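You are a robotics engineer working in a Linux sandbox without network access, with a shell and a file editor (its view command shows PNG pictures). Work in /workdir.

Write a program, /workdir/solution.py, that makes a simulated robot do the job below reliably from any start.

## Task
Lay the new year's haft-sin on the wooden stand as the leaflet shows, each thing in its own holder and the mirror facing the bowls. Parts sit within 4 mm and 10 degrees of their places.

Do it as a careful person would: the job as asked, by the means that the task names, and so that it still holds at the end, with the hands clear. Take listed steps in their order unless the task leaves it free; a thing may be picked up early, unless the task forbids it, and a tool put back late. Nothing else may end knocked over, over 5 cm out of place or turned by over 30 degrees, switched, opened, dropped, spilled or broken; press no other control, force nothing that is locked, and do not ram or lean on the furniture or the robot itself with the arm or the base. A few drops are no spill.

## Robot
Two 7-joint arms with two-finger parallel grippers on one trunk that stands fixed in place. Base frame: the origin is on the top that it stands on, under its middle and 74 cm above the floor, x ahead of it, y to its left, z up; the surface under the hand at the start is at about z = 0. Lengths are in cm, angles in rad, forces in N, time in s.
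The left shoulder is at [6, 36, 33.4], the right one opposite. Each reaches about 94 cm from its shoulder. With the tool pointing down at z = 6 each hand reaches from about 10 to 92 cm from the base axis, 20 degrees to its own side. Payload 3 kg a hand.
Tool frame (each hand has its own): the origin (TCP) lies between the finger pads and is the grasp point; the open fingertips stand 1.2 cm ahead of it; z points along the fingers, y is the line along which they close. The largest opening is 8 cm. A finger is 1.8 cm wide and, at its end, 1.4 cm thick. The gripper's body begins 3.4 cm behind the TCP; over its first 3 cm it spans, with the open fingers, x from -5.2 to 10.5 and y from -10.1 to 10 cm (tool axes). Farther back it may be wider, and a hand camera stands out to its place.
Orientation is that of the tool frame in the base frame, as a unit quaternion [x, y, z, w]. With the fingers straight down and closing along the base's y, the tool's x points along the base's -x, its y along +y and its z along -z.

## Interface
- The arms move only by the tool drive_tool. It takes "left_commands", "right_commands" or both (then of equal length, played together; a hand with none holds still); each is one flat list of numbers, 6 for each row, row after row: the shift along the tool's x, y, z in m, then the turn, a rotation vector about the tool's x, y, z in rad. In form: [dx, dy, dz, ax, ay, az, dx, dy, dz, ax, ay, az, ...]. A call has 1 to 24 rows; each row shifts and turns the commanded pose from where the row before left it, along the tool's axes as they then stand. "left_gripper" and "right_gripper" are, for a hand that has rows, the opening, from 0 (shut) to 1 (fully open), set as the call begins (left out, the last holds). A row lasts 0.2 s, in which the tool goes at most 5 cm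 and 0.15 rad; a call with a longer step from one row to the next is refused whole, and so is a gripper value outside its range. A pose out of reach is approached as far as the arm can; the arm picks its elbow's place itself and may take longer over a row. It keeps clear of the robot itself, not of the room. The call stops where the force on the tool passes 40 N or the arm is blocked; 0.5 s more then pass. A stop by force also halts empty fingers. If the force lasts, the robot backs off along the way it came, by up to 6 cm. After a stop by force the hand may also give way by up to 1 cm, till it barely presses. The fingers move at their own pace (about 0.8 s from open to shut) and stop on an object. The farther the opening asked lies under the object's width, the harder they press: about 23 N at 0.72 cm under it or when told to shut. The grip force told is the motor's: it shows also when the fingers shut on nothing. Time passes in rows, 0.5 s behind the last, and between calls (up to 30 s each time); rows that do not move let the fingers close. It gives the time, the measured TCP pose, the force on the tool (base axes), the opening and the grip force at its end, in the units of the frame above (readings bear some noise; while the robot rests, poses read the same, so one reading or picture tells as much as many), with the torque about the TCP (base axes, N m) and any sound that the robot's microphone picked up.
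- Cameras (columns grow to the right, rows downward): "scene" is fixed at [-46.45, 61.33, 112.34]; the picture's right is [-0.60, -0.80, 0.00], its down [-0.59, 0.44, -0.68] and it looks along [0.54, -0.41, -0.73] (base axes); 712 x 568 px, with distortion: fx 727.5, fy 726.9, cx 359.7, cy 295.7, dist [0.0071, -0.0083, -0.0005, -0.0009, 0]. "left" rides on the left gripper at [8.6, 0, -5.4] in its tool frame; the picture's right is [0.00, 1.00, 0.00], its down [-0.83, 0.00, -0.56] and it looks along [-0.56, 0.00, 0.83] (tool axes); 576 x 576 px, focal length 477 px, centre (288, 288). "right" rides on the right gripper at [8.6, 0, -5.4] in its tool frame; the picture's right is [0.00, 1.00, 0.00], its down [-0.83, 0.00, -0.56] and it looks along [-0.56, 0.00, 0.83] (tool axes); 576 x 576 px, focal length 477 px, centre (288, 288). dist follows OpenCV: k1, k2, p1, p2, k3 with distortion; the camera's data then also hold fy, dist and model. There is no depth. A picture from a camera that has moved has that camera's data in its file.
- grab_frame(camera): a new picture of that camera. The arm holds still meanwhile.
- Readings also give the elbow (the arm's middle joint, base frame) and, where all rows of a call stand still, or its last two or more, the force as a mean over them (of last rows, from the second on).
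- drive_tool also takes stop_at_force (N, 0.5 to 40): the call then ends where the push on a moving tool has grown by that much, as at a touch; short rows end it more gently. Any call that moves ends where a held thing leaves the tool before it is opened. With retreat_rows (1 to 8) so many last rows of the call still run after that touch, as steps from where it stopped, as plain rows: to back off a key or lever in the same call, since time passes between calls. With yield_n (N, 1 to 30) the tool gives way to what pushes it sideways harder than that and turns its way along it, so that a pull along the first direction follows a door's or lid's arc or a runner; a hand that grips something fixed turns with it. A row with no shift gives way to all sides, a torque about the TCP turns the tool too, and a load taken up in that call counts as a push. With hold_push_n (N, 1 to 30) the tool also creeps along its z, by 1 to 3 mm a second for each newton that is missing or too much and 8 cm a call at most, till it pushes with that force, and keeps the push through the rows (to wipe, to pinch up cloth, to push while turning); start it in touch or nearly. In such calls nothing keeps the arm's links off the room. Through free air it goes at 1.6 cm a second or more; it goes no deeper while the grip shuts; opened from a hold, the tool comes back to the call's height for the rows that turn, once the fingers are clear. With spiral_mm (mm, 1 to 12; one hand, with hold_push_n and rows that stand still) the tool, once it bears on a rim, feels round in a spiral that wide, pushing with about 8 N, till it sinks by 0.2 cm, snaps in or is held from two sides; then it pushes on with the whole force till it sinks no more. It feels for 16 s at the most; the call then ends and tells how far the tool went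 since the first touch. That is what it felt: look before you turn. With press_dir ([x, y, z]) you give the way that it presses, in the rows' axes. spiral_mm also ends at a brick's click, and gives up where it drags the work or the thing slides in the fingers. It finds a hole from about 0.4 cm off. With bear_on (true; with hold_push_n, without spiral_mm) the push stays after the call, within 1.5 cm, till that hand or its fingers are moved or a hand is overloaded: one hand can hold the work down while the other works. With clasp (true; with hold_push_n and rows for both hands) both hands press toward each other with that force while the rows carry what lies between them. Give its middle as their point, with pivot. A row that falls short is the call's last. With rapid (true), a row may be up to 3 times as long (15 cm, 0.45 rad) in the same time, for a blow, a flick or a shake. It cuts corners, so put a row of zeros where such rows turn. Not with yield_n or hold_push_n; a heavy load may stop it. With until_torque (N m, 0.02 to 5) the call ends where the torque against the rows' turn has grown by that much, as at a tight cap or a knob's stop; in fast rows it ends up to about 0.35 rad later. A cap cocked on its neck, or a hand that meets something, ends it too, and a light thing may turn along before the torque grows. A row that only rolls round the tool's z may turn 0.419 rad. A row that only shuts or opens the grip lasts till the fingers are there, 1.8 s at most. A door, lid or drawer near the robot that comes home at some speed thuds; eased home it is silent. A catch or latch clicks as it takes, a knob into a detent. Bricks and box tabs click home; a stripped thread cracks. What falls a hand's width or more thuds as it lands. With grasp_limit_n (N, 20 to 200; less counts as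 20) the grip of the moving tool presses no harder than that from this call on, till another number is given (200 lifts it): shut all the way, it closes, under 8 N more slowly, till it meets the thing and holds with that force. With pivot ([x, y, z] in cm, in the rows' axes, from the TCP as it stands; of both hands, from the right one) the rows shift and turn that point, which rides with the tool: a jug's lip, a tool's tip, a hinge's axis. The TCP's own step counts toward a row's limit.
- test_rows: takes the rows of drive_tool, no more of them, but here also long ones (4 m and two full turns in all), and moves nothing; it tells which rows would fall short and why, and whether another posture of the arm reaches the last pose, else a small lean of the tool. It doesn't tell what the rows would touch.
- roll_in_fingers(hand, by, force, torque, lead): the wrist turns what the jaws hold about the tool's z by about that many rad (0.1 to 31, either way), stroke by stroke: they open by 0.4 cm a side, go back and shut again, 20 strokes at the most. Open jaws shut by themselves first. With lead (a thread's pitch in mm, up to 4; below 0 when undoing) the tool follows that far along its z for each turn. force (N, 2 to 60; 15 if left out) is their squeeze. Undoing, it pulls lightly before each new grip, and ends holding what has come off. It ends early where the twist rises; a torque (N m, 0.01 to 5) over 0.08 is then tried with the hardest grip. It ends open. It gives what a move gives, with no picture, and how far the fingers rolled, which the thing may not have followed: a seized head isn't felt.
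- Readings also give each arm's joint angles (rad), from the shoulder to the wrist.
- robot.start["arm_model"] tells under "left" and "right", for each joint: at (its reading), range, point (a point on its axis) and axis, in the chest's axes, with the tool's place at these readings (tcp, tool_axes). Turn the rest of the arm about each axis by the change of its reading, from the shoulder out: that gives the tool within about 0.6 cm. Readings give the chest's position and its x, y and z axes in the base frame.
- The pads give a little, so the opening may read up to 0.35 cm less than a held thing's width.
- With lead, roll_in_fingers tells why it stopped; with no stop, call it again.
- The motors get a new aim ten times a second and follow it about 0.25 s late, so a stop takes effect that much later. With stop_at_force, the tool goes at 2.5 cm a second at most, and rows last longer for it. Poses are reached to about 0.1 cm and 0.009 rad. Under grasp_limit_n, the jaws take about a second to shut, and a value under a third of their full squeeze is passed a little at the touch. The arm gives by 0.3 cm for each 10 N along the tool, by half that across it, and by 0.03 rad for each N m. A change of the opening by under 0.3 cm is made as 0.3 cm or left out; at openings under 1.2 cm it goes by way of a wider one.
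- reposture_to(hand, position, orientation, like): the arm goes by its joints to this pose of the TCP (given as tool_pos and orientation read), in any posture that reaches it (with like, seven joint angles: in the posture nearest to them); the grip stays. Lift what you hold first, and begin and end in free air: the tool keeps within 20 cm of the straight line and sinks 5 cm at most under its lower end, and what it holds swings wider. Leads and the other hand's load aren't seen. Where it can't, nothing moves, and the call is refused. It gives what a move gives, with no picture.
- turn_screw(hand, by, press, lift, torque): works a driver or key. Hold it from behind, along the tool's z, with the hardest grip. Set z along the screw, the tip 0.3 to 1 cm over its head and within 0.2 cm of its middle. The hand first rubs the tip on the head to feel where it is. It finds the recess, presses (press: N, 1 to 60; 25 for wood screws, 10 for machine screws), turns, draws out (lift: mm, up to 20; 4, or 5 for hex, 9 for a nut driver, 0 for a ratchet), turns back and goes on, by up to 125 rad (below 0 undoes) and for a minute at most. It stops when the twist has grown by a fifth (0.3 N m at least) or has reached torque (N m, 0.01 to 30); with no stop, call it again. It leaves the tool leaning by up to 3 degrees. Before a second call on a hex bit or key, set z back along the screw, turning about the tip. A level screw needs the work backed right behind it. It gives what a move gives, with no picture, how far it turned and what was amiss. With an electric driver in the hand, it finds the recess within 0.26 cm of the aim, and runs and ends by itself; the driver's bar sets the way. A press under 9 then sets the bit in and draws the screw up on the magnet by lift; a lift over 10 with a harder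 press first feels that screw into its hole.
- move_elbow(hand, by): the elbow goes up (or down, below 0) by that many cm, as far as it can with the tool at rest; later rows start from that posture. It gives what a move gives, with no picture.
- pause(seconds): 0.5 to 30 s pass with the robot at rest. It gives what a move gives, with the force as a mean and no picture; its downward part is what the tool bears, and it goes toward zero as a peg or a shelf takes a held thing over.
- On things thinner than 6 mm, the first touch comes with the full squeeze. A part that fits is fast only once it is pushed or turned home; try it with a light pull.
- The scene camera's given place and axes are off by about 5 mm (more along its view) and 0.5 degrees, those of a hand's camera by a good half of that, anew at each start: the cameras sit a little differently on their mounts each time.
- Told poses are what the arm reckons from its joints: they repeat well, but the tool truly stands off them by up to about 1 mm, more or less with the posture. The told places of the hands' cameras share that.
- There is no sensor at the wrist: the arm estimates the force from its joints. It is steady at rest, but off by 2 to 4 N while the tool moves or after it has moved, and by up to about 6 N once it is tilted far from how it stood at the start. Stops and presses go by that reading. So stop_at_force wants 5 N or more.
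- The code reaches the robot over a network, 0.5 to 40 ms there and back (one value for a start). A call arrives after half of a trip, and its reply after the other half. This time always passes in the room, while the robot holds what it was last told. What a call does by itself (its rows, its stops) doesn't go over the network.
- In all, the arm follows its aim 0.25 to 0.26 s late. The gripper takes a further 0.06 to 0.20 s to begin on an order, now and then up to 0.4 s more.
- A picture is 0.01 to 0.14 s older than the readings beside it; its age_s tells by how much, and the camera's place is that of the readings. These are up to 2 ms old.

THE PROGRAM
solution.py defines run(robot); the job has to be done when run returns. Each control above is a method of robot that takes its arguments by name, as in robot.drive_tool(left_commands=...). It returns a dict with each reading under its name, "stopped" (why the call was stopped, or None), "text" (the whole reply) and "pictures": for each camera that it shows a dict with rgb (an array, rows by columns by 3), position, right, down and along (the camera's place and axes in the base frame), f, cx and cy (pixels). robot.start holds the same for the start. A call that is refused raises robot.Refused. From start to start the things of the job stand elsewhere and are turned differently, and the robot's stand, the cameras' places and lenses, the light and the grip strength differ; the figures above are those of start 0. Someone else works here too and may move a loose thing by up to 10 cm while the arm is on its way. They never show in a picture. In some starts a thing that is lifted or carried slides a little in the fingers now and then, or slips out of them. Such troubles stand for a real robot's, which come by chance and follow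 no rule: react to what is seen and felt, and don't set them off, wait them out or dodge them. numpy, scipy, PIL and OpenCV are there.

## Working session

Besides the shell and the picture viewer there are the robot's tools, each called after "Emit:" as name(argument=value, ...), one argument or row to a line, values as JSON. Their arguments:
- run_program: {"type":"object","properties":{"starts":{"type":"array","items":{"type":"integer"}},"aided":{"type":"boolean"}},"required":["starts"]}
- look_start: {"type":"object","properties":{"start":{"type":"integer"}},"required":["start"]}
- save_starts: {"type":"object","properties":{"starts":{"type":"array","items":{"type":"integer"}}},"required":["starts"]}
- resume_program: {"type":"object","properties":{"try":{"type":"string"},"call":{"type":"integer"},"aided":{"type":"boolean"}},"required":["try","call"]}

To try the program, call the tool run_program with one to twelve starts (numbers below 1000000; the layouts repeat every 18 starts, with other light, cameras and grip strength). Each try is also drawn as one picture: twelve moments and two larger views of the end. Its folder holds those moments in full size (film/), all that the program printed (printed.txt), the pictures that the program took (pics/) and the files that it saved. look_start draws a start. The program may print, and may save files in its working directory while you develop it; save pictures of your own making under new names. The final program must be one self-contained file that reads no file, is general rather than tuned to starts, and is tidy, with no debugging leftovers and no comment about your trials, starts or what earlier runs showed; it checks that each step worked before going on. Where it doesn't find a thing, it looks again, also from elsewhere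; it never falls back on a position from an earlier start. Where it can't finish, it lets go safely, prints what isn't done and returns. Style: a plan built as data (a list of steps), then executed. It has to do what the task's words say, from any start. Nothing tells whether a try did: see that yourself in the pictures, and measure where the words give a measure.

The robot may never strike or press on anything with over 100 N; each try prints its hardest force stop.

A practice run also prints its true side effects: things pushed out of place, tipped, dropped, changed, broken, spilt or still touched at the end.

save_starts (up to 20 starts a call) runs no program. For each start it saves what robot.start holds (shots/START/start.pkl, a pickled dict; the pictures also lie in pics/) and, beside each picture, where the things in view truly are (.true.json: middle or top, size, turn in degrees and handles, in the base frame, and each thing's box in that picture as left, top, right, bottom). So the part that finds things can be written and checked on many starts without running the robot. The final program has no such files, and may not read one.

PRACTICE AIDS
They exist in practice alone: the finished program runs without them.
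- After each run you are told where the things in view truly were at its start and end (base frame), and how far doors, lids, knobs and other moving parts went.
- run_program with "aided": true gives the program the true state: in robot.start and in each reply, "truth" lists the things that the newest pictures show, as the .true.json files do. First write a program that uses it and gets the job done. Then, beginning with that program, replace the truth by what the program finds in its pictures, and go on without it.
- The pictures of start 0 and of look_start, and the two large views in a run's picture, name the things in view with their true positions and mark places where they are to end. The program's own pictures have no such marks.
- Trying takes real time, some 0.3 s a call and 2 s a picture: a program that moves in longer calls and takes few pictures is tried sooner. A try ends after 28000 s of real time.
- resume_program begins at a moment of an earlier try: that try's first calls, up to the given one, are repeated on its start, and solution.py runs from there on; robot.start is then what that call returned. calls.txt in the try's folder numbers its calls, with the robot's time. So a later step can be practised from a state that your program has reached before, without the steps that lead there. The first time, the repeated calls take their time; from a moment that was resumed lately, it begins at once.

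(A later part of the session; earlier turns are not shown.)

```bash
cd /workdir/dev; cat p1_shapes.py p2_arm.py
```

```text
"""Lay the haft-sin on its wooden stand, step by step as the leaflet shows.

The hand cameras find everything and are calibrated on the stand's rings. For each thing a
planner picks the arm and the slant of the hand that keep clear of the rest. The thing is
measured again before the grasp, in the fingers over its holder, and after it is let go.

Lengths are in cm and angles in rad; poses are 4 x 4 matrices in the base frame.
"""
from dataclasses import dataclass, replace
from itertools import islice

import cv2
import numpy as np
from scipy.spatial.transform import Rotation

# ------------------------------------------------------------------------------ the plan

PLAN = [
    {"step": 2, "thing": "mirror", "holder": "slot"},
    {"step": 3, "thing": "candle", "holder": "left socket"},
    {"step": 3, "thing": "candle", "holder": "right socket"},
    {"step": 4, "thing": "wheatgrass", "holder": "back middle ring"},
    {"step": 5, "thing": "apple", "holder": "back right ring"},
    {"step": 5, "thing": "garlic", "holder": "back left ring"},
    {"step": 6, "thing": "yellow egg", "holder": "right cup"},
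    {"step": 6, "thing": "blue egg", "holder": "left cup"},
    {"step": 7, "thing": "samanu", "holder": "second front ring"},
    {"step": 7, "thing": "sumac", "holder": "first front ring"},
    {"step": 8, "thing": "vinegar", "holder": "fifth front ring"},
    {"step": 8, "thing": "oleaster", "holder": "fourth front ring"},
    {"step": 8, "thing": "coins", "holder": "third front ring"},
]

# ------------------------------------------------------------------------------ geometry

UP = np.array([0.0, 0.0, 1.0])
DEG = np.pi / 180


def pose(place=(0, 0, 0), turn=(0, 0, 0)):
    """The pose with this origin, turned by a rotation vector."""
    out = np.eye(4)
    out[:3, :3] = cv2.Rodrigues(np.array(turn, float))[0]
    out[:3, 3] = place
    return out


def moved(frame, points):
    """Points of one frame, or of a stack of frames, in the frame above."""
    return points @ np.swapaxes(frame[..., :3, :3], -1, -2) + frame[..., None, :3, 3]


def shifted(frame, by):
    out = frame.copy()
    out[..., :3, 3] += by
    return out


def heading(frame):
    return np.arctan2(frame[1, 0], frame[0, 0])


def tilt(frame):
    return np.arccos(np.clip(frame[2, 2], -1, 1))


def lies(frame):
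    return tilt(frame) > 25 * DEG


def wrapped(angle):
    return (angle + np.pi) % (2 * np.pi) - np.pi


def turn_between(a, b):
    """The rotation vector, in the axes of pose a, that takes it to pose b."""
    return Rotation.from_matrix(a[:3, :3].T @ b[:3, :3]).as_rotvec()


def turn_onto(a, b):
    """The least rotation vector that takes direction a to direction b."""
    axis = np.cross(a, b)
    return axis * np.arctan2(np.linalg.norm(axis), a @ b) / max(np.linalg.norm(axis), 1e-9)


def tool_pose(stance):
    """Tool poses with level jaws for stances (x, y, z, yaw, lean).

    At no lean the fingers point down; a lean over zero lowers the camera's side.
    """
    stance = np.asarray(stance, float)
    cy, sy = np.cos(stance[..., 3]), np.sin(stance[..., 3])
    cl, sl = np.cos(stance[..., 4]), np.sin(stance[..., 4])
    out = np.zeros(stance.shape[:-1] + (4, 4))
    out[..., :3, 0] = np.stack([-cl * cy, -cl * sy, -sl], -1)
    out[..., :3, 1] = np.stack([-sy, cy, 0 * cy], -1)
    out[..., :3, 2] = np.stack([sl * cy, sl * sy, -cl], -1)
    out[..., :3, 3] = stance[..., :3]
    out[..., 3, 3] = 1
    return out


def grid(xs, ys, zs):
    return np.stack(np.meshgrid(xs, ys, zs, indexing="ij"), -1).reshape(-1, 3).astype(float)


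def circle(radius, z, centre=(0, 0), count=48):
    angle = np.linspace(0, 2 * np.pi, count, endpoint=False)
    return np.c_[centre[0] + radius * np.cos(angle), centre[1] + radius * np.sin(angle),
                 np.full(count, z)]


def lathe(profile, count=48):
    """Points on a turned shape, from its (radius, height) profile."""
    return np.vstack([circle(radius, z, count=count) for radius, z in profile])


@dataclass
class Solid:
    """A box or a cylinder about its z axis, given by half sizes, grown by a rounding."""
    frame: np.ndarray
    half: tuple
    round: bool = False
    grown: float = 0.0

    @property
    def span(self):
        """The half sizes of the box round it."""
        return np.array((self.half[0], *self.half) if self.round else self.half)

    def at(self, frame):
        return replace(self, frame=frame @ self.frame)

    def distance(self, points):
        local = np.abs((points - self.frame[:3, 3]) @ self.frame[:3, :3])
        if self.round:
            local = np.stack([np.hypot(local[..., 0], local[..., 1]), local[..., 2]], -1)
        out = local - self.half
        outside = np.sqrt(np.square(np.maximum(out, 0)).sum(-1))
        return outside + np.minimum(out.max(-1), 0) - self.grown

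    def filling(self):
        """Points about 2 cm apart that fill it."""
        points = grid(*[np.linspace(-size, size, int(size) + 2) for size in self.span])
        if self.round:
            points[:, :2] /= np.maximum(1, np.hypot(points[:, :1], points[:, 1:2]) / self.half[0])
        return moved(self.frame, points)


def box(x, y, z):
    spans = np.array([x, y, z], float)
    return Solid(pose(spans.mean(1)), tuple(np.ptp(spans, axis=1) / 2))


def post(radius, z, centre=(0, 0)):
    return Solid(pose((*centre, np.mean(z))), (radius, (z[1] - z[0]) / 2), round=True)


def ball(centre, radius):
    return Solid(pose(centre), (0, 0, 0), grown=radius)


def clearance(points, solids, radii=0.0, enough=6.0):
    """The least distance from the solids for each set of points (..., n, 3)."""
    least = np.full(points.shape[:-2], enough)
    low, high = points.reshape(-1, 3).min(0, initial=1e3), points.reshape(-1, 3).max(0, initial=-1e3)
    middle, reach = (low + high) / 2, np.linalg.norm(high - low) / 2 + np.max(radii) + enough
    for solid in solids:
        if solid.distance(middle) < reach:
            least = np.minimum(least, (solid.distance(points) - radii).min(-1))
    return least


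# ------------------------------------------------------------------------------ the things

@dataclass
class Holder:
    """A holder in the stand's frame: x towards the mirror's edge, y to the left."""
    x: float
    y: float
    top: float
    outer: float = 1.96
    inner: float = 1.68


STAND_TOP = 1.8
HOLDERS = {
    "slot": Holder(8.0, 0.0, 3.6, outer=0, inner=0),
    "left socket": Holder(7.6, 11.5, 4.2, 1.36, 1.0),
    "right socket": Holder(7.6, -11.5, 4.2, 1.36, 1.0),
    "left cup": Holder(1.8, 16.5, 3.2, 2.36, 1.92),
    "back left ring": Holder(1.3, 8.5, 2.6),
    "back middle ring": Holder(1.0, 0.0, 2.6),
    "back right ring": Holder(1.3, -8.5, 2.8, 2.96, 2.53),
    "right cup": Holder(1.8, -16.5, 3.2, 2.36, 1.92),
    "first front ring": Holder(-5.7, 16.0, 2.6),
    "second front ring": Holder(-6.4, 8.0, 2.6),
    "third front ring": Holder(-6.8, 0.0, 2.6),
    "fourth front ring": Holder(-6.4, -8.0, 2.6),
    "fifth front ring": Holder(-5.7, -16.0, 2.6),
}


def holder_outlines(holder):
    if holder.outer:
        return [circle(r, holder.top, (holder.x, holder.y)) for r in (holder.outer, holder.inner)]
    return [grid([holder.x - a, holder.x + a], [-b, b], [holder.top])
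            for a, b in ((1.15, 3.83), (0.45, 3.03))]


def board_edge(inset, z):
    corners = circle(3.1 - inset, z, count=32)
    return corners + np.copysign((7.09, 17.39, 0), corners)


def holder_solid(holder):
    if holder.outer:
        return post(holder.outer, (0, holder.top), (holder.x, holder.y))
    return box((holder.x - 1.2, holder.x + 1.2), (-3.9, 3.9), (0, holder.top))


COLOURS = {                        # hue and its leeway (degrees), saturation, brightness (logs)
    "wine": (-16, 10, (0.45, 0.98), (-2.0, -0.2)),
    "red": (-3, 7, (0.7, 1.5), (-2.0, 0.0)),
    "scarlet": (22, 15, (0.45, 1.1), (-1.6, 0.2)),
    "rust": (37, 16, (0.42, 1.2), (-2.2, 0.0)),
    "brown": (20, 30, (0.1, 0.5), (-2.4, -0.5)),
    "plum": (0, 22, (0.1, 0.35), (-2.0, -0.5)),
    "wood": (45, 18, (0.17, 0.62), (-1.9, 0.2)),
    "brass": (66, 16, (0.45, 1.1), (-1.8, 0.6)),
    "gold": (80, 13, (0.55, 1.6), (-1.6, 0.6)),
    "straw": (88, 14, (0.17, 0.52), (-0.7, 0.6)),
    "green": (123, 17, (0.4, 1.2), (-2.6, -0.4)),
    "dark": (0, 180, (0.0, 1.5), (-3.5, -0.55)),
    "ivory": (0, 180, (0.0, 0.14), (-0.45, 1.0)),
    "blue": (-117, 14, (0.3, 1.1), (-1.6, 0.2)),
    "pale": (0, 180, (0.0, 0.14), (-0.75, 1.0)),
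}


@dataclass
class Kind:
    """What is known of a kind of thing, in its own frame with the origin under its foot."""
    outlines: list                 # convex point sets whose outlines show as edges
    solids: list                   # what the hand has to keep clear of
    marks: dict                    # for each colour, points that show it
    rough: tuple = (0.0, 1.0)      # how much the brightness may change from mark to mark
    vivid: float = 2.2             # how much more a change of hue counts as an edge than a shadow
    crisp: float = 0.7             # the share of its outline that a good picture shows as an edge
    heap: list = ()                # convex point sets that hide some of the outlines
    tenon: list = ()               # an outline that shows only while it is lifted
    bands: list = ()               # edges that are painted round it
    falls: tuple = ()              # the tilts, in degrees, at which it may lie after a fall
    grip: float = 0.0              # height at which the jaws take it; 0 if it isn't to be moved
    width: float = 0.0             # its width there
    short: float = 0.0             # how far the TCP stays behind that point
    slide: tuple = (0.3, 0.05, 0.2, 0, 0, 0)     # how far it may come to sit off in the jaws
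    leeway: tuple = (0.15, 0.15)   # how far it may be off and still go into its holder
    leans: tuple = (0, -12, -24, -36, -48, -60, 24, 36)     # leans of the hand worth trying, in degrees
    round: bool = True             # whether it is the same from all sides
    watched: bool = False          # whether it takes the other hand's camera to see how it is held
    count: int = 1
    floor: float = 0.0             # the height of its top, if other things may stand on it

    def __post_init__(self):
        self.hull = np.vstack([*self.outlines, *self.heap, *self.tenon])
        self.middle = self.hull[:, 2].max() / 2 * UP
        self.stout = self.width > 4


def at_rest(kind, fall):
    """The frame of a thing that lies at this tilt, towards x, with its middle over the origin."""
    frame = pose(turn=(0, fall, 0)) @ pose(-kind.middle)
    return shifted(frame, -moved(frame, kind.hull)[:, 2].min() * UP)


BOWL = [(1.7, 1.0), (2.33, 1.5), (2.7, 2.1), (2.78, 2.8), (2.8, 3.55)]
EGG = [(0.91, 0.0), (1.33, 0.3), (1.75, 0.8), (1.93, 1.2), (2.07, 1.6), (2.14, 2.0), (2.15, 2.4),
       (2.12, 2.8), (2.05, 3.2), (1.96, 3.6), (1.82, 4.0), (1.64, 4.35), (1.41, 4.7), (1.12, 5.0),
       (0.77, 5.25), (0.27, 5.42)]
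EGG_BANDS = [(1.91, 1.15), (1.99, 1.37), (1.86, 3.88), (1.74, 4.15)]
APPLE = [(1.0, 0.0), (1.7, 0.3), (2.14, 0.8), (2.39, 1.2), (2.59, 1.6), (2.77, 2.1), (2.87, 2.6),
         (2.86, 3.05), (2.76, 3.5), (2.59, 3.9), (2.35, 4.3), (2.07, 4.62), (1.72, 4.9), (0.94, 5.15)]
CANDLE = [(0.82, 0.08), (0.885, 0.15), (0.885, 8.56), (0.27, 11.15)]
MIRROR = np.array([(x * face, y * side, z) for face in (1, -1) for side in (1, -1) for x, y, z in (
    (0.33, 5.14, 2.34), (0.33, 5.14, 11.31), (0.33, 3.99, 13.56), (0.33, 0.0, 16.6),
    (0.38, 5.08, 2.4), (0.38, 5.08, 11.29), (0.38, 3.95, 13.52), (0.38, 0.0, 16.53))])
MIRROR_FRAME = np.array([(0, side * y, z) for side in (1, -1) for y, z in (
    (4.9, 4), (4.9, 6), (4.9, 8), (4.9, 10), (4.6, 12), (3.7, 13.3), (2.4, 14.3), (1.2, 15.2))])
LEAFLET_FACE = pose(turn=(0, 28 * DEG, 0))


def disc(radius, z):
    return np.vstack([circle(radius * part, z, count=count)
                      for part, count in ((0.3, 6), (0.65, 12), (1.0, 18))])


def printed(ys, zs):
    return moved(LEAFLET_FACE, grid([0], ys, zs))


def bowl(marks, heap, **more):
    return Kind([lathe(BOWL), circle(2.8, 3.54), circle(2.6, 3.56)],
                [post(2.8, (0, 3.6)), post(heap[0][0], (0, heap[-1][1]))], marks,
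                heap=[lathe(heap, 12)], **{"grip": 3.4, "width": 5.6, "slide": (0.3, 0.1, 0.2, 0.02, 0.06, 0), **more})


def egg(colour, **more):
    return Kind([lathe(EGG)], [post(2.15, (0, 4.3)), post(1.5, (0, 5.5))], {colour: disc(1.0, 4.5)},
                bands=[circle(*band) for band in EGG_BANDS], falls=(50, 99), grip=2.6, short=0.45,
                width=4.3, slide=(0.3, 0.05, 0.2, 0.03, 0.06, 0), **more)


KINDS = {
    "sumac": bowl({"wine": disc(2.0, 3.7)}, [(1.9, 3.7), (0.5, 4.5)]),
    "samanu": bowl({"brown": disc(2.0, 3.5)}, [(1.9, 3.5), (0.5, 3.9)]),
    "coins": bowl({"gold": disc(2.0, 3.7)}, [(1.9, 3.6), (1.0, 4.1)], rough=(0.09, 1)),
    "oleaster": bowl({"rust": disc(2.0, 3.8)}, [(2.0, 3.9), (1.0, 4.7)], rough=(0.17, 1)),
    "vinegar": bowl({"straw": disc(2.0, 3.1)}, [(1.5, 3.1), (1.5, 3.2)], rough=(0, 0.1)),
    "garlic": bowl({"ivory": disc(1.5, 4.2), "dark": circle(2.35, 3.5, count=24)},
                   [(1.9, 3.9), (0.3, 5.7)]),
    "wheatgrass": bowl({"green": disc(1.9, 8.0)}, [(2.1, 4.2), (2.4, 8.8)],
                       crisp=0.5, grip=3.2, short=0.5, leans=(-62, -58)),
    "yellow egg": egg("gold", rough=(0, 0.17)),
    "blue egg": egg("blue"),
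    "apple": Kind([lathe(APPLE)], [post(2.85, (0, 4.4)), post(2.0, (0, 5.2))],
                  {"scarlet": disc(2.2, 3.2)}, rough=(0, 0.17), grip=2.8, width=5.6),
    "candle": Kind([lathe(CANDLE, 24)], [post(0.9, (0, 9.5)), post(0.5, (0, 11))],
                   {"red": lathe([(0.5, z) for z in (4, 6, 8, 10)], 6)},
                   falls=(90,), grip=8.0, width=1.8, slide=(0.1, 0.05, 0.15, 0.02, 0.05, 0), leeway=(0.1, 0.1), count=2),
    "mirror": Kind([MIRROR],
                   [box((-0.4, 0.4), (-y, y), (0, z)) for y, z in ((5.2, 12.5), (4, 14.7), (2, 16.6))],
                   {"brass": MIRROR_FRAME + 0.8 * UP}, tenon=[grid([-0.36, 0.36], [-2.93, 2.93], [0.12, 2.34])],
                   grip=14.2, width=0.8, slide=(0.2, 0.05, 0.15, 0.015, 0.02, 0.02), leeway=(0.1, 0.1),
                   round=False, watched=True, leans=(0, -12)),
    "stand": Kind([np.vstack([board_edge(0, 0.08), board_edge(0, 1.7), board_edge(0.1, STAND_TOP)]),
                   *[points for holder in HOLDERS.values() for points in holder_outlines(holder)]],
                  [box((-10.2, 10.2), (-20.5, 20.5), (0, STAND_TOP))]
                  + [holder_solid(holder) for holder in HOLDERS.values()],
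                  {"wood": grid([-9, -2.5, 4.5, 9], np.linspace(-18, 18, 10), [STAND_TOP]),
                   "pale": np.vstack([grid([-12, 12], np.linspace(-18, 18, 7), [0]),
                                      grid(np.linspace(-8, 8, 5), [-22.5, 22.5], [0])])},
                  vivid=1.0, round=False, floor=STAND_TOP),
    "leaflet": Kind([printed([-21, 21], [0.6, 31]), printed([-20, 20], [10.2, 19]),
< truncated lines 345-376 >
... bear it out, 0 to 1
    agreed: float = 0.0            # the share of its outline that lay on edges there
    holder: str = None             # the holder that it has been put in

    @property
    def kind(self):
        return KINDS[self.name]

    @property
    def place(self):
        return self.frame[:3, 3]

    @property
    def middle(self):
        return self.place + self.frame[:3, :3] @ self.kind.middle

    def solids(self):
        return [solid.at(self.frame) for solid in self.kind.solids]


class Trouble(Exception):
    """A step did not go as it should."""


# ------------------------------------------------------------------------------ the arms

CAMERA_AT = np.array([8.6, 0.0, -5.45])
CAMERA_ALONG = np.array([-0.562, 0.0, 0.827])
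HAND_BODY = np.vstack([
    grid([-1.9, 1.9], np.linspace(-10, 10, 15), [-3.5, -5.7, -8, -10.2]),
    grid([0], np.linspace(-10.1, 10.1, 15), [-3.4]), grid([0], [-10.1, 10.1], [-5.7, -8, -10.2]),
    grid([-5.2, -2.8], [-1.6, 0, 1.6], [-4.4, -6.3, -8.2]),
    *[grid([x], [-1.4, 1.4], [z]) for x, z in ((7.6, -6.3), (9.8, -4.8), (11.3, -7.1), (9.1, -8.6))],
    grid([4, 6], [0], [-7.6]), circle(4.4, -11, count=10), circle(4.4, -14.5, count=10),
    grid([-3, 3], [-9, -6, 6, 9], [-11, -14.5])])
HAND_HULL = np.vstack([grid([-1.9, 1.9], np.linspace(-10, 10, 5), [-3.5, -10.2]),
                       grid([-5.2, 11.3], [-1.6, 1.6], [-4.6, -8.4]), grid([0], [-5.4, 5.4], [1.2]),
                       grid([-3, 3], [-9, 9], [-14.5])])
LINK_RADII = np.array([6.5, 6.5, 6.2, 6.2, 6.2, 6.0, 6.0, 6.2, 6.0, 5.2, 3.5, 6.0, 5.5, 4.6, 5.0, 5.0])
FOREARM = slice(7, None)           # the balls of LINK_RADII that could meet the arm's own foot
JOINT_MARGIN = 0.06
ARM_MARGIN = 1.6                   # by which the robot keeps its arms apart
PARKED = np.array([-1.5, 0, 0, 1.9, 0, 1.4, -0.75])    # joints of an idle arm, swung out to its side
RAISED = np.array([-0.45, 0, 2.0, 0, 1.6])             # middle joints that hold the hand high
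OPEN = 8.0
OPEN_PAD = np.array([(-0.875, 0.02, -0.6), (-0.875, 0.02, 0.9), (0.875, 0.02, 0.9), (0.875, 0.96, 0.9),
                     (0.875, 0.96, -0.49), (-0.875, 0.86, -0.6)]) + (0, OPEN / 2, 0)
OPEN_PADS = Kind([OPEN_PAD, OPEN_PAD * (1, -1, 1)], [], {}, vivid=1.0)


def finger_points(gap):
    """Points round both fingers in the tool's frame at this opening."""
    cuts = [grid([-half, half], gap / 2 + np.array([inner, outer]), [z])
            for z, half, inner, outer in ((1.2, 0.9, 0, 1.35), (0.2, 0.9, 0, 1.5), (-0.8, 0.9, 0, 1.7),
                                          (-2.0, 1.05, 0.6, 2.5), (-3.2, 1.05, 0.6, 2.65))]
    one = np.vstack(cuts)
    return np.vstack([one, one * (1, -1, 1)])


def hand_points(gap):
    return np.vstack([HAND_BODY, finger_points(gap)])


class Chain:
    """Kinematics of one arm, for many postures at once."""

    def __init__(self, start, side):
        model = start["arm_model"][side]
        axes, origin = np.array(start["chest axes"]).T, np.array(start["chest position"])
        self.zero, self.limits = np.array(model["at"]), np.array(model["range"])
        self.points = np.array(model["point"]) @ axes.T + origin
        self.axes = np.array(model["axis"]) @ axes.T
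        self.axes /= np.linalg.norm(self.axes, axis=1, keepdims=True)
        self.cross = np.array([np.cross(np.eye(3), axis) for axis in self.axes])
        self.tool = pose(axes @ model["tcp"] + origin,
                         Rotation.from_matrix(axes @ np.array(model["tool_axes"]).T).as_rotvec())
        self.shoulder = self.points[0]
        foot = self.shoulder[:2]
        self.foot = [post(7.5, (0, 14), foot), post(6.2, (0, self.shoulder[2]), foot),
                     box(foot[0] + np.array([-16, 2]), foot[1] + np.array([-9.5, 9.5]), (0, 9))]

    def forward(self, q):
        """The tool's poses, and each joint's point and axis."""
        frame = np.tile(np.eye(4), (len(q), 1, 1))
        points, axes = np.empty((2, len(q), 7, 3))
        for i, (point, axis, cross) in enumerate(zip(self.points, self.axes, self.cross)):
            points[:, i] = frame[:, :3, :3] @ point + frame[:, :3, 3]
            axes[:, i] = frame[:, :3, :3] @ axis
            angle = (q[:, i] - self.zero[i])[:, None, None]
            joint = np.tile(np.eye(4), (len(q), 1, 1))
            joint[:, :3, :3] += np.sin(angle) * cross + (1 - np.cos(angle)) * (cross @ cross)
            joint[:, :3, 3] = point - joint[:, :3, :3] @ point
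            frame = frame @ joint
        return frame @ self.tool, points, axes

    def balls(self, q):
        """The tool's poses and the centres of the balls (LINK_RADII) that cover the links."""
        tool, points, axes = self.forward(q)
        shoulder, upper, elbow, wrist, last = (points[:, i] for i in (1, 2, 3, 5, 6))
        back = axes[:, 4] * np.sign((axes[:, 4] * (elbow - wrist)).sum(1, keepdims=True))
        side, ahead = -axes[:, 5] * np.sign(self.shoulder[1]), tool[:, :3, 2]
        centres = [shoulder + 7 * axes[:, 1], shoulder - 7 * axes[:, 1],
                   *[shoulder + part * (upper - shoulder) for part in (0.35, 0.55, 0.75)],
                   elbow + 5.5 * axes[:, 3], elbow - 5.5 * axes[:, 3],
                   wrist + 30 * back, wrist + 22 * back, wrist + 16 * back + 5 * side,
                   wrist + 9 * back + 9 * side, wrist + 7 * side, wrist,
                   last - 5 * ahead, last - 10.7 * ahead, last - 14.5 * ahead]
        return tool, np.stack(centres, 1)

    def strain(self, q):
        """Grows steeply as joints near their limits, and mildly as the elbow swings out."""
        share = (q - self.limits.mean(1)) / (np.ptp(self.limits, axis=1) / 2)
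        return (share ** 10).sum(-1) + 0.15 * q[..., 2] ** 2

    def step(self, q, target, relax=0.0):
        """One least step of the joints towards the targets; gives it and the miss before it."""
        tool, points, axes = self.forward(q)
        twist = Rotation.from_matrix(target[:, :3, :3] @ np.swapaxes(tool[:, :3, :3], 1, 2))
        miss = np.c_[(target[:, :3, 3] - tool[:, :3, 3]) / 40, twist.as_rotvec()]
        jacobian = np.concatenate([np.cross(axes, tool[:, None, :3, 3] - points) / 40, axes], 2)
        low, high = self.limits[:, 0] + JOINT_MARGIN, self.limits[:, 1] - JOINT_MARGIN
        share = (q - self.limits.mean(1)) / (np.ptp(self.limits, axis=1) / 2)
        wish = -relax * (3 * share ** 9 + 0.3 * q * np.eye(7)[2])
        free = np.ones_like(q)
        for _ in range(2):
            usable = jacobian * free[..., None]
            gram = np.swapaxes(usable, 1, 2) @ usable + 1e-3 * np.eye(6)
            left = miss - (wish[:, None] @ usable)[:, 0]
            change = wish * free + (usable @ np.linalg.solve(gram, left[..., None]))[..., 0]
            free = free * np.where((q + change < low) | (q + change > high), 0.05, 1)
        change /= np.maximum(1, np.abs(change).max(1, keepdims=True) / 0.5)
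        return np.clip(q + change, low, high), 40 * np.linalg.norm(miss, axis=1)

    def postures(self, targets):
        """Easy postures that reach the targets: their target's index, and their joints."""
        toward = targets[:, :2, 3] - self.shoulder[:2]
        swing = np.arctan2(toward[:, 1], toward[:, 0]) * self.axes[0, 2]
        seeds = np.array([(0, 0, 0, 2.2, roll, 1.0, twist)
                          for roll in (0, 1.5, -1.5) for twist in (-2.4, 0.8)])
        q = (seeds + swing[:, None, None] * np.eye(7)[0]).reshape(-1, 7)
        index = np.repeat(np.arange(len(targets)), len(seeds))
        for relax in [0.0] * 6 + [0.25] * 16 + [0.0] * 5:
            q, miss = self.step(q, targets[index], relax)
        kept = []
        for i in np.argsort(self.strain(q)):
            first = index[i] * len(seeds)
            twins = (k for k in kept if first <= k < first + len(seeds))
            if miss[i] < 0.1 and all(np.abs(q[i] - q[k]).max() > 0.8 for k in twins):
                kept.append(i)
        return index[kept], q[kept]

    def follow(self, q, paths):
        """The joints along paths (n, steps, 4, 4) of the tool, and whether they keep to them."""
        along, kept = [], np.ones(len(q), bool)
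        for targets in np.swapaxes(paths, 0, 1):
            before = q
            for _ in range(4):
                q, miss = self.step(q, targets)
            kept &= (miss < 0.3) & (np.abs(q - before).max(1) < 1.0)
            along.append(q)
        return np.stack(along, 1), kept

    def room(self, q, parts, solids, low=()):
        """How far the arm keeps from itself and the robot's other parts, and how far from solids.

        Only the links, not the hand, have to keep clear of what is low.
        """
        tool, centres = self.balls(q.reshape(-1, 7))
        hand = moved(tool, HAND_HULL)
        to_links = np.linalg.norm(hand[:, :, None] - centres[:, None, :5], axis=3) - LINK_RADII[:5]
        own = np.min([to_links.min((1, 2)), clearance(hand, self.foot, ARM_MARGIN),
                      clearance(centres[:, FOREARM], self.foot, LINK_RADII[FOREARM]),
                      clearance(hand, parts), clearance(centres, parts, LINK_RADII)], 0)
        world = np.minimum(clearance(hand, solids), clearance(centres, [*solids, *low], LINK_RADII))
        return own.reshape(q.shape[:-1]), world.reshape(q.shape[:-1])

    def solids(self, q):
        """The whole arm in this posture, as something for the other arm to keep clear of."""
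        tool, centres = self.balls(q[None])
        hand = box((-5.5, 11.5), (-10.2, 10.2), (-15, 1.2)).at(tool[0])
        parts = self.foot + [hand] + [ball(*one) for one in zip(centres[0], LINK_RADII)]
        return [replace(part, grown=part.grown + ARM_MARGIN) for part in parts]


class Arm:
    """One arm of the robot: its readings and its moves."""

    def __init__(self, robot, readings, side):
        self.robot, self.readings, self.side = robot, readings, side
        self.sign = 1 if side == "left" else -1
        self.chain = Chain(robot.start, side)
        self.camera_fix, self.white = np.eye(4), np.full(3, np.log(180), np.float32)
        self.camera_mount = np.linalg.inv(self.tool) @ camera_frame(robot.start["pictures"][side])
        self.stand = None          # the stand's frame as this arm reckons it

    @property
    def tool(self):
        turn = Rotation.from_quat(self.readings[self.side + "_orientation"]).as_rotvec()
        return pose(self.readings[self.side + "_tool_pos"], turn)

    @property
    def joints(self):
        return np.array(self.readings[self.side + "_joint angles"])

    @property
    def gap(self):
        return self.readings[self.side + "_finger_gap"]

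    def call(self, control, **arguments):
        try:
            reply = getattr(self.robot, control)(**arguments)
        except self.robot.Refused as refusal:
            raise Trouble(f"the {self.side} arm refused a move: {refusal}") from None
        self.readings.update(reply)
        return reply

    def rows(self, path, stride, swing):
        """Rows that take the tool through the poses, each no longer than stride and swing."""
        rows, at = [], self.tool
        for target, longest in zip(path, np.broadcast_to(stride, len(path))):
            shift, turn = target[:3, 3] - at[:3, 3], turn_between(at, target)
            count = int(max(np.linalg.norm(shift) / longest, np.linalg.norm(turn) / swing)) + 1
            for _ in range(count):
                rows.append([*(shift / count @ at[:3, :3] / 100), *(turn / count)])
                at = shifted(at @ pose(turn=turn / count), shift / count)
        return np.array(rows)

    def drive(self, path, stride=4.0, swing=0.13, gap=None, **options):
        """Move the tool through the poses; gives the reason if the robot stopped on the way."""
        rows = self.rows(path, stride, swing)
        if gap is not None:
            options[self.side + "_gripper"] = min(gap / 8, 1.0)
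        for part in np.array_split(rows, -(-len(rows) // 24)):
            reply = self.call("drive_tool", **{self.side + "_commands": part.ravel().tolist()}, **options)
            if reply["stopped"]:
                return reply["stopped"]
        return None

    def move(self, path, **options):
        """Move through free air; anything but arriving is trouble."""
        stopped = self.drive(path, **options)
        miss = np.linalg.norm(path[-1][:3, 3] - self.tool[:3, 3])
        if stopped or miss > 0.6:
            raise Trouble(f"the {self.side} hand did not arrive: {stopped or f'{miss:.1f} cm short'}")

    def can_follow(self, path):
        """Ask the robot whether its own joints would keep to the path."""
        rows = self.rows(path, stride=100, swing=2).ravel().tolist()
        try:
            return "fall short" not in self.robot.test_rows(**{self.side + "_commands": rows})["text"]
        except self.robot.Refused:
            return False

    def set_gap(self, gap):
        self.call("drive_tool", **{self.side + "_commands": [0.0] * 6,
                                   self.side + "_gripper": float(np.clip(gap / 8, 0, 1))})

    def swing(self, postures):
        """Go by the joints through the postures, in legs that are nearly straight; tells whether it did."""
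        postures = np.vstack([self.joints, postures])
        tools = self.chain.forward(postures)[0]

        def straight(first, last):
            return all(np.abs(values[first:last + 1] - np.linspace(values[first], values[last], last - first + 1)
                              ).max() < most for values, most in ((tools[:, :3, 3], 9.0), (postures, 0.1)))

        at = 0
        while at < len(postures) - 1:
            at = max(last for last in range(at + 1, len(postures)) if straight(at, last))
            turn = Rotation.from_matrix(tools[at, :3, :3]).as_quat()
            try:
                if self.call("reposture_to", hand=self.side, position=tools[at, :3, 3].tolist(),
                             orientation=turn.tolist(), like=postures[at].tolist())["stopped"]:
                    return False
            except Trouble:
                return False
        return True


def joint_ways(start, end):
    """Postures along the straight way between two, and along ways by a raised arm."""
    first, half, last = (np.r_[q[0], RAISED, q[6]] for q in (start, (start + end) / 2, end))
    return [np.vstack([np.linspace(a, b, int(np.abs(a - b).max() / 0.08) + 2)[1:]
                       for a, b in zip([start, *stops], [*stops, end])])
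            for stops in ([], [half], [first], [last], [first, last])]


def camera_frame(picture):
    out = pose(picture["position"])
    out[:3, :3] = np.array([picture["right"], picture["down"], picture["along"]]).T
    return out


def viewpoint(target, distance, yaw, lean):
    """The tool pose at which its camera looks at the target from this far."""
    tool = tool_pose([0, 0, 0, yaw, lean])
    return shifted(tool, np.array(target) - tool[:3, :3] @ (CAMERA_AT + distance * CAMERA_ALONG))
```

```bash
cd /workdir/dev; sed -n 340,380p p1_shapes.py; cat p3_sight.py p4_find.py
```

```text
                  {"wood": grid([-9, -2.5, 4.5, 9], np.linspace(-18, 18, 10), [STAND_TOP]),
                   "pale": np.vstack([grid([-12, 12], np.linspace(-18, 18, 7), [0]),
                                      grid(np.linspace(-8, 8, 5), [-22.5, 22.5], [0])])},
                  vivid=1.0, round=False, floor=STAND_TOP),
    "leaflet": Kind([printed([-21, 21], [0.6, 31]), printed([-20, 20], [10.2, 19]),
                     printed([-16.8, -3.3], [1.7, 8.6])],
                    [box((0.53 * z - 2.3, 20), (-21.5, 21.5), (0, z)) for z in range(3, 28, 3)],
                    {"wood": np.vstack([printed([-17.5, -12.5, -7.5, 3, 7, 13, 17], [12, 21]),
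                                        printed([-16, -13, -10, -7, -4], [7.3]),
                                        printed([-14, -11, -8, -6, 7, 9], [2.5])]),
                     "pale": np.vstack([printed([-18.5, -1.5, 2.5, 18], [2.5, 7.3]),
                                        printed([2, 8, 12, 18], [25.5]), printed([-9, 1, 11], [16])])},
                    vivid=1.0, round=False),
    "rack": Kind([grid([-3.5, 3.5], [-8.5, 8.5], [0, 0.8])], [box((-3.5, 3.5), (-8.5, 8.5), (0, 2.8))],
                 {"wood": grid([-2.8, -0.5, 2.8], np.linspace(-7.8, 7.8, 8), [0.8]),
                  "red": grid([-1.3], [-6.5, 6.5], [5, 7, 9]), "brass": MIRROR_FRAME + (1.8, 0, 0.8)},
                 round=False, floor=0.8),
    "egg rest": Kind([grid([-3, 3], [-7, 7], [0, 0.6])]
                     + [circle(radius, 1.9, (0, y)) for radius in (2.5, 1.95) for y in (-3.8, 3.8)],
                     [box((-3, 3), (-7, 7), (0, 0.6)), *[post(2.5, (0, 1.9), (0, y)) for y in (-3.8, 3.8)]],
                     {"wood": grid([-2.3, 2.3], np.linspace(-6.3, 6.3, 7), [0.6]),
                      "pale": np.vstack([grid([-4.5, 4.5], [-5, 0, 5], [0]),
                                         grid([-1.5, 1.5], [-8.5, 8.5], [0])])},
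                     round=False, floor=0.6),
}

TABLE = box((-200, 200), (-200, 200), (-50, 0))
WALL = [box((77.5, 200), (-200, 200), (-50, 200)),      # the wall behind the table
        box((72, 200), (-200, 200), (42, 200))]         # its window ledge
MAST = [post(2.5, (0, 130)), post(5.5, (0, 7)), box((-10, 7.6), (-3, 3), (0, 12))]


@dataclass(eq=False)
class Thing:
    name: str
    frame: np.ndarray
    quality: float = 0.0           # how well the pictures that placed it bear it out, 0 to 1
    agreed: float = 0.0            # the share of its outline that lay on edges there
    holder: str = None             # the holder that it has been put in

    @property
# ------------------------------------------------------------------------------ measuring in pictures

EDGE = 0.05                        # least step of the log brightness over a pixel that is an edge
OFFSET_STEP = 0.5                  # pixels between the samples across an outline
CELL, MAP_CORNER, MAP_CELLS = 0.5, (-15.0, -95.0), (210, 380)      # the map of the table
CHANCE = np.random.default_rng(0).uniform(-1, 1, (1500, 6)) * (np.arange(1500) > 0)[:, None]


class View:
    """One picture of a hand's camera."""

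    def __init__(self, arm, picture):
        self.arm, self.told = arm, camera_frame(picture)
        self.tool = self.told @ np.linalg.inv(arm.camera_mount)
        self.focal, self.centre = picture["f"], np.array([picture["cx"], picture["cy"]]) - 0.5
        self.screens = np.split(moved(self.tool, finger_points(arm.gap)), 2)
        rgb = picture["rgb"].astype(np.float32)
        self.log = cv2.GaussianBlur(np.log(rgb + 20), (0, 0), 0.7)
        self.glare = rgb.min(2) > 235
        tint = np.log(cv2.GaussianBlur(rgb, (0, 0), 0.8) + 8)
        table = (np.ptp(tint, axis=2) < 0.4) & (rgb.max(2) < 250) & (rgb.min(2) > 60) & (self.mask() > 0)
        if table.mean() > 0.1:
            arm.white = np.median(tint[table][::7], axis=0)
        red, green, blue = np.moveaxis(tint - arm.white, 2, 0)
        saturation, hue = cv2.cartToPolar(red - green, green - blue, angleInDegrees=True)
        self.brightness = (red + green + blue) / 3
        self.colours = {name: np.packbits((np.abs((hue - middle + 180) % 360 - 180) <= leeway)
                                          & (saturation >= dull) & (saturation <= vivid)
                                          & (self.brightness >= dark) & (self.brightness <= bright))
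                        for name, (middle, leeway, (dull, vivid), (dark, bright)) in COLOURS.items()}

    @property
    def frame(self):
        return self.told @ self.arm.camera_fix

    def colour(self, name):
        """One where the picture has this colour, else zero."""
        bits = np.unpackbits(self.colours[name], count=self.glare.size)
        return bits.reshape(self.glare.shape).astype(np.float32)

    def whole(self):
        """The mask that leaves out only the picture's border."""
        return np.pad(np.ones(np.array(self.glare.shape) - 4, np.float32), 2)

    def project(self, points, frame=None):
        frame = self.frame if frame is None else frame
        local = (points - frame[:3, 3]) @ frame[:3, :3]
        return local[..., :2] / np.maximum(local[..., 2:], 0.5) * self.focal + self.centre

    def depth(self, points):
        return (points - self.frame[:3, 3]) @ self.frame[:3, 2]

    def telling(self, colour):
        """Where the picture can tell this colour: glare looks pale, whatever lies under it."""
        return ~self.glare | (COLOURS[colour][3][1] >= 1)

    def mask(self, shapes=()):
        """One where neither a hand nor these convex shapes are in the way, else zero."""
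        mask = self.whole()
        for i, shape in enumerate([*self.screens, *shapes]):
            if self.depth(shape).max() > 1:
                hull = cv2.convexHull(self.project(shape).astype(np.int32))
                cv2.fillConvexPoly(mask, hull, 0)
                cv2.polylines(mask, [hull], True, 0, 15 if i < len(self.screens) else 3)
        return mask

    def mask_for(self, thing, things, heap=True):
        """The mask that leaves out what stands between the camera and the thing."""
        def away(other):
            return np.linalg.norm(other.place[:2] - self.frame[:2, 3]) - 0.5 * other.kind.hull[:, 2].max()
        nearer = [other for other in things if other is not thing and not other.kind.floor
                  and (thing.kind.floor or away(other) < away(thing))]
        return self.mask([moved(other.frame, other.kind.hull) for other in nearer if other.kind.grip]
                         + [moved(thing.frame, shape) for shape in thing.kind.heap if heap])

    def shows(self, thing, things=()):
        """The share of the thing that is in the picture and not behind something."""
        mask = self.mask_for(thing, things, heap=False)
        return sample(mask, self.project(moved(thing.frame, thing.kind.hull))).mean()

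    def laid_flat(self, image, z):
        """The image as it falls on the cells of the table's map, at height z."""
        lens = np.array([[self.focal, 0, self.centre[0]], [0, self.focal, self.centre[1]], [0, 0, 1]])
        cells = np.c_[(0, CELL, 0), (CELL, 0, 0), (*MAP_CORNER, z) - self.frame[:3, 3]]
        flat = cv2.warpPerspective(image, lens @ self.frame[:3, :3].T @ cells, MAP_CELLS[::-1],
                                   flags=cv2.INTER_LINEAR | cv2.WARP_INVERSE_MAP)
        return flat * float(z < self.frame[2, 3] - 2)

    def outline(self, frame, shapes, spacing=4):
        """Points of the shapes, in their own frame, along their outlines; and the normals there."""
        points, normals = [], []
        for shape in shapes:
            pixels = self.project(moved(frame, shape))
            order = cv2.convexHull(pixels.astype(np.float32), returnPoints=False)[:, 0]
            sides = pixels[np.roll(order, -1)] - pixels[order]
            lengths = np.linalg.norm(sides, axis=1)
            ends = np.cumsum(lengths)
            at = np.linspace(0, ends[-1], int(np.clip(ends[-1] / spacing, 12, 400)), endpoint=False)
            side = np.searchsorted(ends, at, "right")
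            rest = ((ends[side] - at) / lengths[side])[:, None]
            points.append(shape[order][side] * rest + shape[np.roll(order, -1)][side] * (1 - rest))
            normals.append(sides[side, ::-1] * (1, -1) / lengths[side, None])
        return np.vstack(points), np.vstack(normals)

    def contours(self, frame, kind):
        """The outlines of a kind of thing, with what the camera sees of its bands or its tenon."""
        ahead = [shape for shape in kind.outlines if self.depth(moved(frame, shape)).min() > 1]
        points, normals = self.outline(frame, ahead or kind.outlines)
        if kind.bands:
            more, across = self.outline(frame, kind.bands)
            outward = (more - kind.middle) * (1, 1, 0.7)
            toward = (self.frame[:3, 3] - frame[:3, 3]) @ frame[:3, :3] - more
            shown = (outward * toward).sum(1) > 0.3 * np.prod(np.linalg.norm([outward, toward], axis=2), 0)
        elif kind.tenon and frame[2, 3] > STAND_TOP + 2:
            more, across = self.outline(frame, kind.tenon, spacing=1)
            apart = self.project(moved(frame, more))[:, None] - self.project(moved(frame, points))
            shown = (apart * normals).sum(2).max(1) > 3
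        else:
            return points, normals
        return np.vstack([points, more[shown]]), np.vstack([normals, across[shown]])

    def edges(self, pixels, normals, reach, mask, vivid):
        """The strength of edges across an outline, up to reach pixels to either side."""
        offsets = np.arange(-reach - OFFSET_STEP, reach + 1.5 * OFFSET_STEP, OFFSET_STEP)
        spots = pixels[:, None] + offsets[:, None] * normals[:, None]
        along = normals[:, None, ::-1] * (1, -1)
        shades = sample(self.log, np.array([spots - along, spots, spots + along]))
        shades = vivid * shades + (vivid ** -0.5 - vivid) * shades.mean(-1, keepdims=True)
        before, after, shades = shades[0], shades[2], shades.mean(0)
        across = np.linalg.norm(shades[:, 2:] - shades[:, :-2], axis=2)
        strength = np.maximum(across - np.linalg.norm(after - before, axis=2)[:, 1:-1] / 2, 0)
        return np.where(sample(mask, spots[:, 1:-1]) > 0.99, strength, np.nan)


def sample(image, pixels):
    """The image at these places; zero outside it."""
    flat = pixels.reshape(-1, 2).astype(np.float32)
    table = np.pad(flat, ((0, -len(flat) % 1024), (0, 0))).reshape(-1, 1024, 2)
    values = cv2.remap(image, table, None, cv2.INTER_LINEAR).reshape(-1, *image.shape[2:])
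    return values[:len(flat)].reshape(pixels.shape[:-1] + image.shape[2:])


def nearest_edges(strength, reach):
    """For each row of strengths the offset of the edge that it most likely means, or nan."""
    offsets = np.linspace(-reach, reach, strength.shape[1])[1:-1]
    low, mid, high = strength[:, :-2], strength[:, 1:-1], strength[:, 2:]
    worth = np.where((mid >= low) & (mid > high) & (mid > EDGE), mid, 0)
    best = np.argmax(worth * np.exp(-(offsets / reach) ** 2), 1)
    low, mid, high, worth = (part[np.arange(len(best)), best] for part in (low, mid, high, worth))
    fine = OFFSET_STEP / 2 * (low - high) / np.minimum(low - 2 * mid + high, -1e-6)
    return np.where(worth > 0, offsets[best] + fine, np.nan)


@dataclass
class Fit:
    frame: np.ndarray
    agreed: float                  # share of the outline in view that lies on an edge
    seen: float                    # share of the outline that is in view


def nudged(frame, pivot, change):
    """The frame shifted and turned about a pivot pose, in that pose's axes."""
    return pivot @ pose(change[:3], change[3:6]) @ np.linalg.inv(pivot) @ frame


def fit_outline(views, masks, kind, frame, spread, pivot=None, camera_spread=None):
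    """Move a frame till the outlines of this kind of thing lie on the edges in the views.

    spread tells how far it may be off along and about the axes of the pivot; with
    camera_spread the place of the views' camera on its hand is corrected too.
    """
    pivot = frame if pivot is None else pivot
    arm, first_fix = views[0].arm, views[0].arm.camera_fix
    scale = np.r_[spread, np.zeros(6) if camera_spread is None else camera_spread]
    loose = np.flatnonzero(scale)

    def placed(values):
        change = np.zeros(12)
        change[loose] = values * scale[loose]
        return nudged(frame, pivot, change), pose(change[6:9], change[9:])

    def linearised(values, reach):
        """Edge strengths across all outlines, and how each value shifts the outlines."""
        steps = np.vstack([0 * values, 0.01 * np.eye(len(values))])
        frames, fixes = zip(*[placed(values + step) for step in steps])
        parts = [(view, mask, kind, frames) for view, mask in zip(views, masks)]
        if camera_spread is not None:
            parts += [(view, view.whole(), OPEN_PADS, [view.tool] * len(steps)) for view in views]
        strengths, slopes = [], []
        for view, mask, shown, places in parts:
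            points, normals = view.contours(places[0], shown)
            pixels = np.array([view.project(moved(at, points), view.frame @ fix)
                               for at, fix in zip(places, fixes)])
            strengths.append(view.edges(pixels[0], normals, reach, mask, shown.vivid))
            slopes.append(((pixels[1:] - pixels[0]) * normals).sum(2).T / 0.01)
        return np.vstack(strengths), np.vstack(slopes)

    values = np.zeros(len(loose))
    for width in (1.5, 0.5, 0.2) if camera_spread is None else ():
        slopes = linearised(values, 1)[1]
        reach = int(np.clip(width * np.percentile(np.abs(slopes).sum(1), 80), 2, 60))
        strength = np.minimum(np.nan_to_num(linearised(values, reach)[0], nan=EDGE / 2), 3 * EDGE)
        strength = cv2.GaussianBlur(strength, (0, 1), 0.5 + reach / 12)
        every = -(-len(slopes) // 300)
        trials = width * CHANCE[:, :len(values)]
        columns = np.rint((trials @ slopes[::every].T + reach) / OFFSET_STEP).astype(int)
        worth = strength[np.arange(0, len(slopes), every), np.clip(columns, 0, strength.shape[1] - 1)]
        values = values + trials[np.argmax(worth.mean(1) * (1 - 0.02 * np.square(values + trials).sum(1)))]
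    for reach in (2, 2, 2) if camera_spread is None else (10, 8, 6, 4, 3, 2, 2, 2):
        strength, slopes = linearised(values, reach)
        offsets = nearest_edges(strength, reach)
        found = ~np.isnan(offsets)
        step = np.zeros(len(values))
        for _ in range(4):
            weight = 0.5 / (1 + np.square((offsets[found] - slopes[found] @ step) / (reach / 4)))
            weighted = slopes[found].T * weight
            step = np.linalg.solve(weighted @ slopes[found] + np.eye(len(values)),
                                   weighted @ offsets[found] - values)
        values = values + step
    frame, fix = placed(values)
    arm.camera_fix = first_fix @ fix
    in_view = ~np.isnan(strength).any(1)
    on_edge = np.abs(offsets - slopes @ step)[in_view] < 1.0
    return Fit(frame, on_edge.sum() / max(in_view.sum(), 20), in_view.mean())


def calibrate(views, stand):
    """Set the camera of these views right by the open pads and the stand; gives the stand's fit."""
    shifts = []
    for view in views:
        pads = fit_outline([view], [view.whole()], OPEN_PADS, view.tool, (0.35, 0.35, 0.35, 0, 0, 0))
        shifts.append((view.tool[:3, 3] - pads.frame[:3, 3]) @ view.frame[:3, :3])
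    views[0].arm.camera_fix = views[0].arm.camera_fix @ pose(np.median(shifts, 0))
    masks, spread = [view.mask() for view in views], (1, 1, 0, 0, 0, 2 * DEG)
    rough = fit_outline(views, masks, stand.kind, stand.frame, spread)
    return fit_outline(views, masks, stand.kind, rough.frame, spread,
                       camera_spread=(0.3, 0.3, 0.3, 0.01, 0.01, 0.01))


# ------------------------------------------------------------------------------ finding things

FOUND = 0.4                        # the least quality of a sighting that counts


def likely_frames(views, masks, kind, count):
    """The places on the table where the kind's colours match best."""
    shares = {}
    for colour, points in kind.marks.items():
        for z in np.unique(points[:, 2]):
            hits = 0
            for view, mask in zip(views, masks):
                known = mask * view.telling(colour)
                hits = hits + view.laid_flat(np.dstack([view.colour(colour) * known, known]), z)
            shares[colour, z] = (hits[..., 0] + 0.03) / (hits[..., 1] + 0.1)
    headings = [0.0] if kind.round else np.arange(-180, 180, 5) * DEG
    scores = np.ones((len(headings), *MAP_CELLS), np.float32)
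    for score, yaw in zip(scores, headings):
        for colour, points in kind.marks.items():
            cells = np.rint(moved(pose(turn=(0, 0, yaw)), points)[:, :2] / CELL).astype(int)
            share = sum(np.roll(shares[colour, z], -cell, (0, 1)) for cell, z in zip(cells, points[:, 2]))
            score *= (share / len(points)) ** (1 / len(kind.marks))
    best = scores.max(0)
    standing_out = cv2.GaussianBlur(best, (0, 0), 1) - 0.6 * cv2.GaussianBlur(best, (0, 0), 4 / CELL)
    frames = []
    for _ in range(count):
        row, column = np.unravel_index(np.argmax(standing_out), MAP_CELLS)
        if standing_out[row, column] < 0.15:
            break
        place = (MAP_CORNER[0] + row * CELL, MAP_CORNER[1] + column * CELL, 0)
        frames.append(pose(place, (0, 0, headings[np.argmax(scores[:, row, column])])))
        cv2.circle(standing_out, (int(column), int(row)), int(3 / CELL), 0, -1)
    return frames


def likeness(view, thing):
    """How well the colours at the thing's marks bear it out: 0 to 1, and 0 if they are hidden."""
    kind, shares = thing.kind, []
    for colour, points in kind.marks.items():
        pixels = view.project(moved(thing.frame, points))
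        known = sample(view.mask() * view.telling(colour), pixels) > 0.99
        if known.mean() < 0.3:
            return 0.0
        shares.append(min(1.0, 1.2 * sample(view.colour(colour), pixels)[known].mean()))
    rough = np.abs(np.diff(sample(view.brightness, pixels)[known])).mean()
    unlike = max(0.0, kind.rough[0] - rough, rough - kind.rough[1])
    return np.prod(shares) ** (1 / len(shares)) / (1 + (unlike / 0.04) ** 2)


def measured(views, thing, things, spread, pivot=None):
    """The thing as its outline in the views places it."""
    masks = [view.mask_for(thing, things) for view in views]
    fit = fit_outline(views, masks, thing.kind, thing.frame, spread, pivot)
    seen = replace(thing, frame=fit.frame, agreed=fit.agreed)
    seen.quality = (max(likeness(view, seen) for view in views)
                    * min(1.0, fit.agreed / thing.kind.crisp) * min(1.0, fit.seen / 0.35))
    return seen


def remeasured(views, thing, things, across):
    """The thing where it rests, if it is no farther than this from where it was thought to be."""
    if lies(thing.frame):
        return measured(views, thing, things, (across, across, 0.1, 0, 0.05, 0.2), axial(thing))
    swaying = {"mirror": (0, 0.07, 0.05), "candle": (0.02, 0.02, 0)}.get(thing.name, (0, 0, 0))
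    return measured(views, thing, things, (across, across, 0, *swaying))


def axial(thing):
    """A level frame in the middle of a thing, with x the way that it is tilted."""
    return pose(thing.middle, np.arctan2(thing.frame[1, 2], thing.frame[0, 2]) * UP)


def contained(view, thing):
    """One if the thing's colour ends at its outline, down to zero if it goes on all round."""
    if not thing.kind.round or len(thing.kind.marks) > 1:
        return 1.0
    points, normals = view.outline(thing.frame, [thing.kind.hull])
    outside = view.project(moved(thing.frame, points)) + 3 * normals
    return np.clip(1.1 - 2 * sample(view.colour(*thing.kind.marks), outside).mean(), 0, 1)


def faced(views, thing):
    """The thing's frame; a mirror's is turned round if its dark back shows where its glass should be."""
    if thing.name != "mirror":
        return thing.frame
    points = moved(thing.frame, grid([0], np.linspace(-3, 3, 5), [5, 7, 9, 11]))
    votes = 0.0
    for view in views:
        toward = view.frame[:3, 3] - points.mean(0)
        back = sample(view.colour("plum") * view.mask(), view.project(points)).mean()
        votes -= (back > 0.7) * (toward @ thing.frame[:3, 0]) / np.linalg.norm(toward)
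    return thing.frame @ pose(turn=np.pi * UP * (votes > 0.25))


def grounded(frame, things):
    """The frame, lifted onto what is there to stand on."""
    floors = [thing.kind.floor for thing in things
              if thing.solids()[0].distance(np.array([*frame[:2, 3], 0.3])) < 0]
    return shifted(frame, max(floors, default=0.0) * UP)


def hiding(views, things):
    """Masks for the views that leave out these things."""
    return [view.mask([moved(thing.frame, thing.kind.hull) for thing in things]) for view in views]


def sightings(views, name, things):
    """Upright things of this kind that the views may show."""
    kind = KINDS[name]
    deceiving = [thing for thing in things if thing.name in ("leaflet", "mirror") and kind.round]
    found = []
    frames = likely_frames(views, hiding(views, deceiving), kind, kind.count + 3)
    if name == "stand":
        frames += [frame @ pose(turn=np.pi * UP) for frame in frames[:1]]
    for frame in frames:
        guess = Thing(name, grounded(frame, things) if kind.grip else frame)
        if name == "mirror":
            guess.frame = guess.frame @ pose(turn=np.pi * UP * (frame[0, 0] < 0))
            guess.frame = faced(views, guess)
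        spread = (1, 1, 0, 0, 0, 0) if kind.round else (1.2, 1.2, 0, 0, 0, 4 * DEG)
        for view in sorted(views, key=lambda view: -likeness(view, guess))[:3]:
            if likeness(view, guess):
                seen = measured([view], guess, things, spread)
                seen.quality *= contained(view, seen) * view.shows(seen) ** 2 if kind.grip else 1
                found.append(seen)
    return found


def find(views, names, things):
    """The best sightings of these kinds, no two in the same place nor in one that is taken."""
    found = []
    seen = [thing for name in names if views for thing in sightings(views, name, things)]
    for thing in sorted(seen, key=lambda thing: -thing.quality):
        rivals = [other for other in things + found if (other.kind.grip > 0) == (thing.kind.grip > 0)]
        if (thing.quality > FOUND and sum(other.name == thing.name for other in rivals) < thing.kind.count
                and all(np.linalg.norm((other.place - thing.place)[:2]) > 3 for other in rivals)):
            found.append(thing)
    return found


def fallen_guesses(views, name, things):
    """Poses in which a thing of this kind may lie where the views show its colour."""
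    kind = KINDS[name]
    masks = hiding(views, [thing for thing in things if not thing.kind.floor])
    for fall in kind.falls:
        rest = at_rest(kind, fall * DEG)
        marks = {colour: np.round(moved(rest, points) / CELL) * CELL for colour, points in kind.marks.items()}
        turns = np.arange(0, 360, 45 if kind.stout else 180) * DEG
        for frame in likely_frames(views, masks, replace(kind, marks=marks, round=False), 2):
            for turn in turns:
                yield Thing(name, grounded(frame, things) @ pose(turn=turn * UP) @ rest)


def find_anyhow(views, name, things):
    """The best sighting of a thing of this kind, upright or fallen, in several views; or None."""
    found = []
    for guess in [*find(views, [name], things), *fallen_guesses(views, name, things)]:
        showing = [view for view in views if view.shows(guess, things) > 0.6]
        if len(showing) > 1:
            for spread in (1.0, 1.0, 0.4, 0.15, 0.2, 0.3), (0.3, 0.3, 0.2, 0.05, 0.1, 0.1):
                guess = measured(showing, guess, things, spread, axial(guess))
            found.append(guess)
    return max((thing for thing in found if thing.quality > FOUND), key=lambda thing: thing.agreed, default=None)
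```

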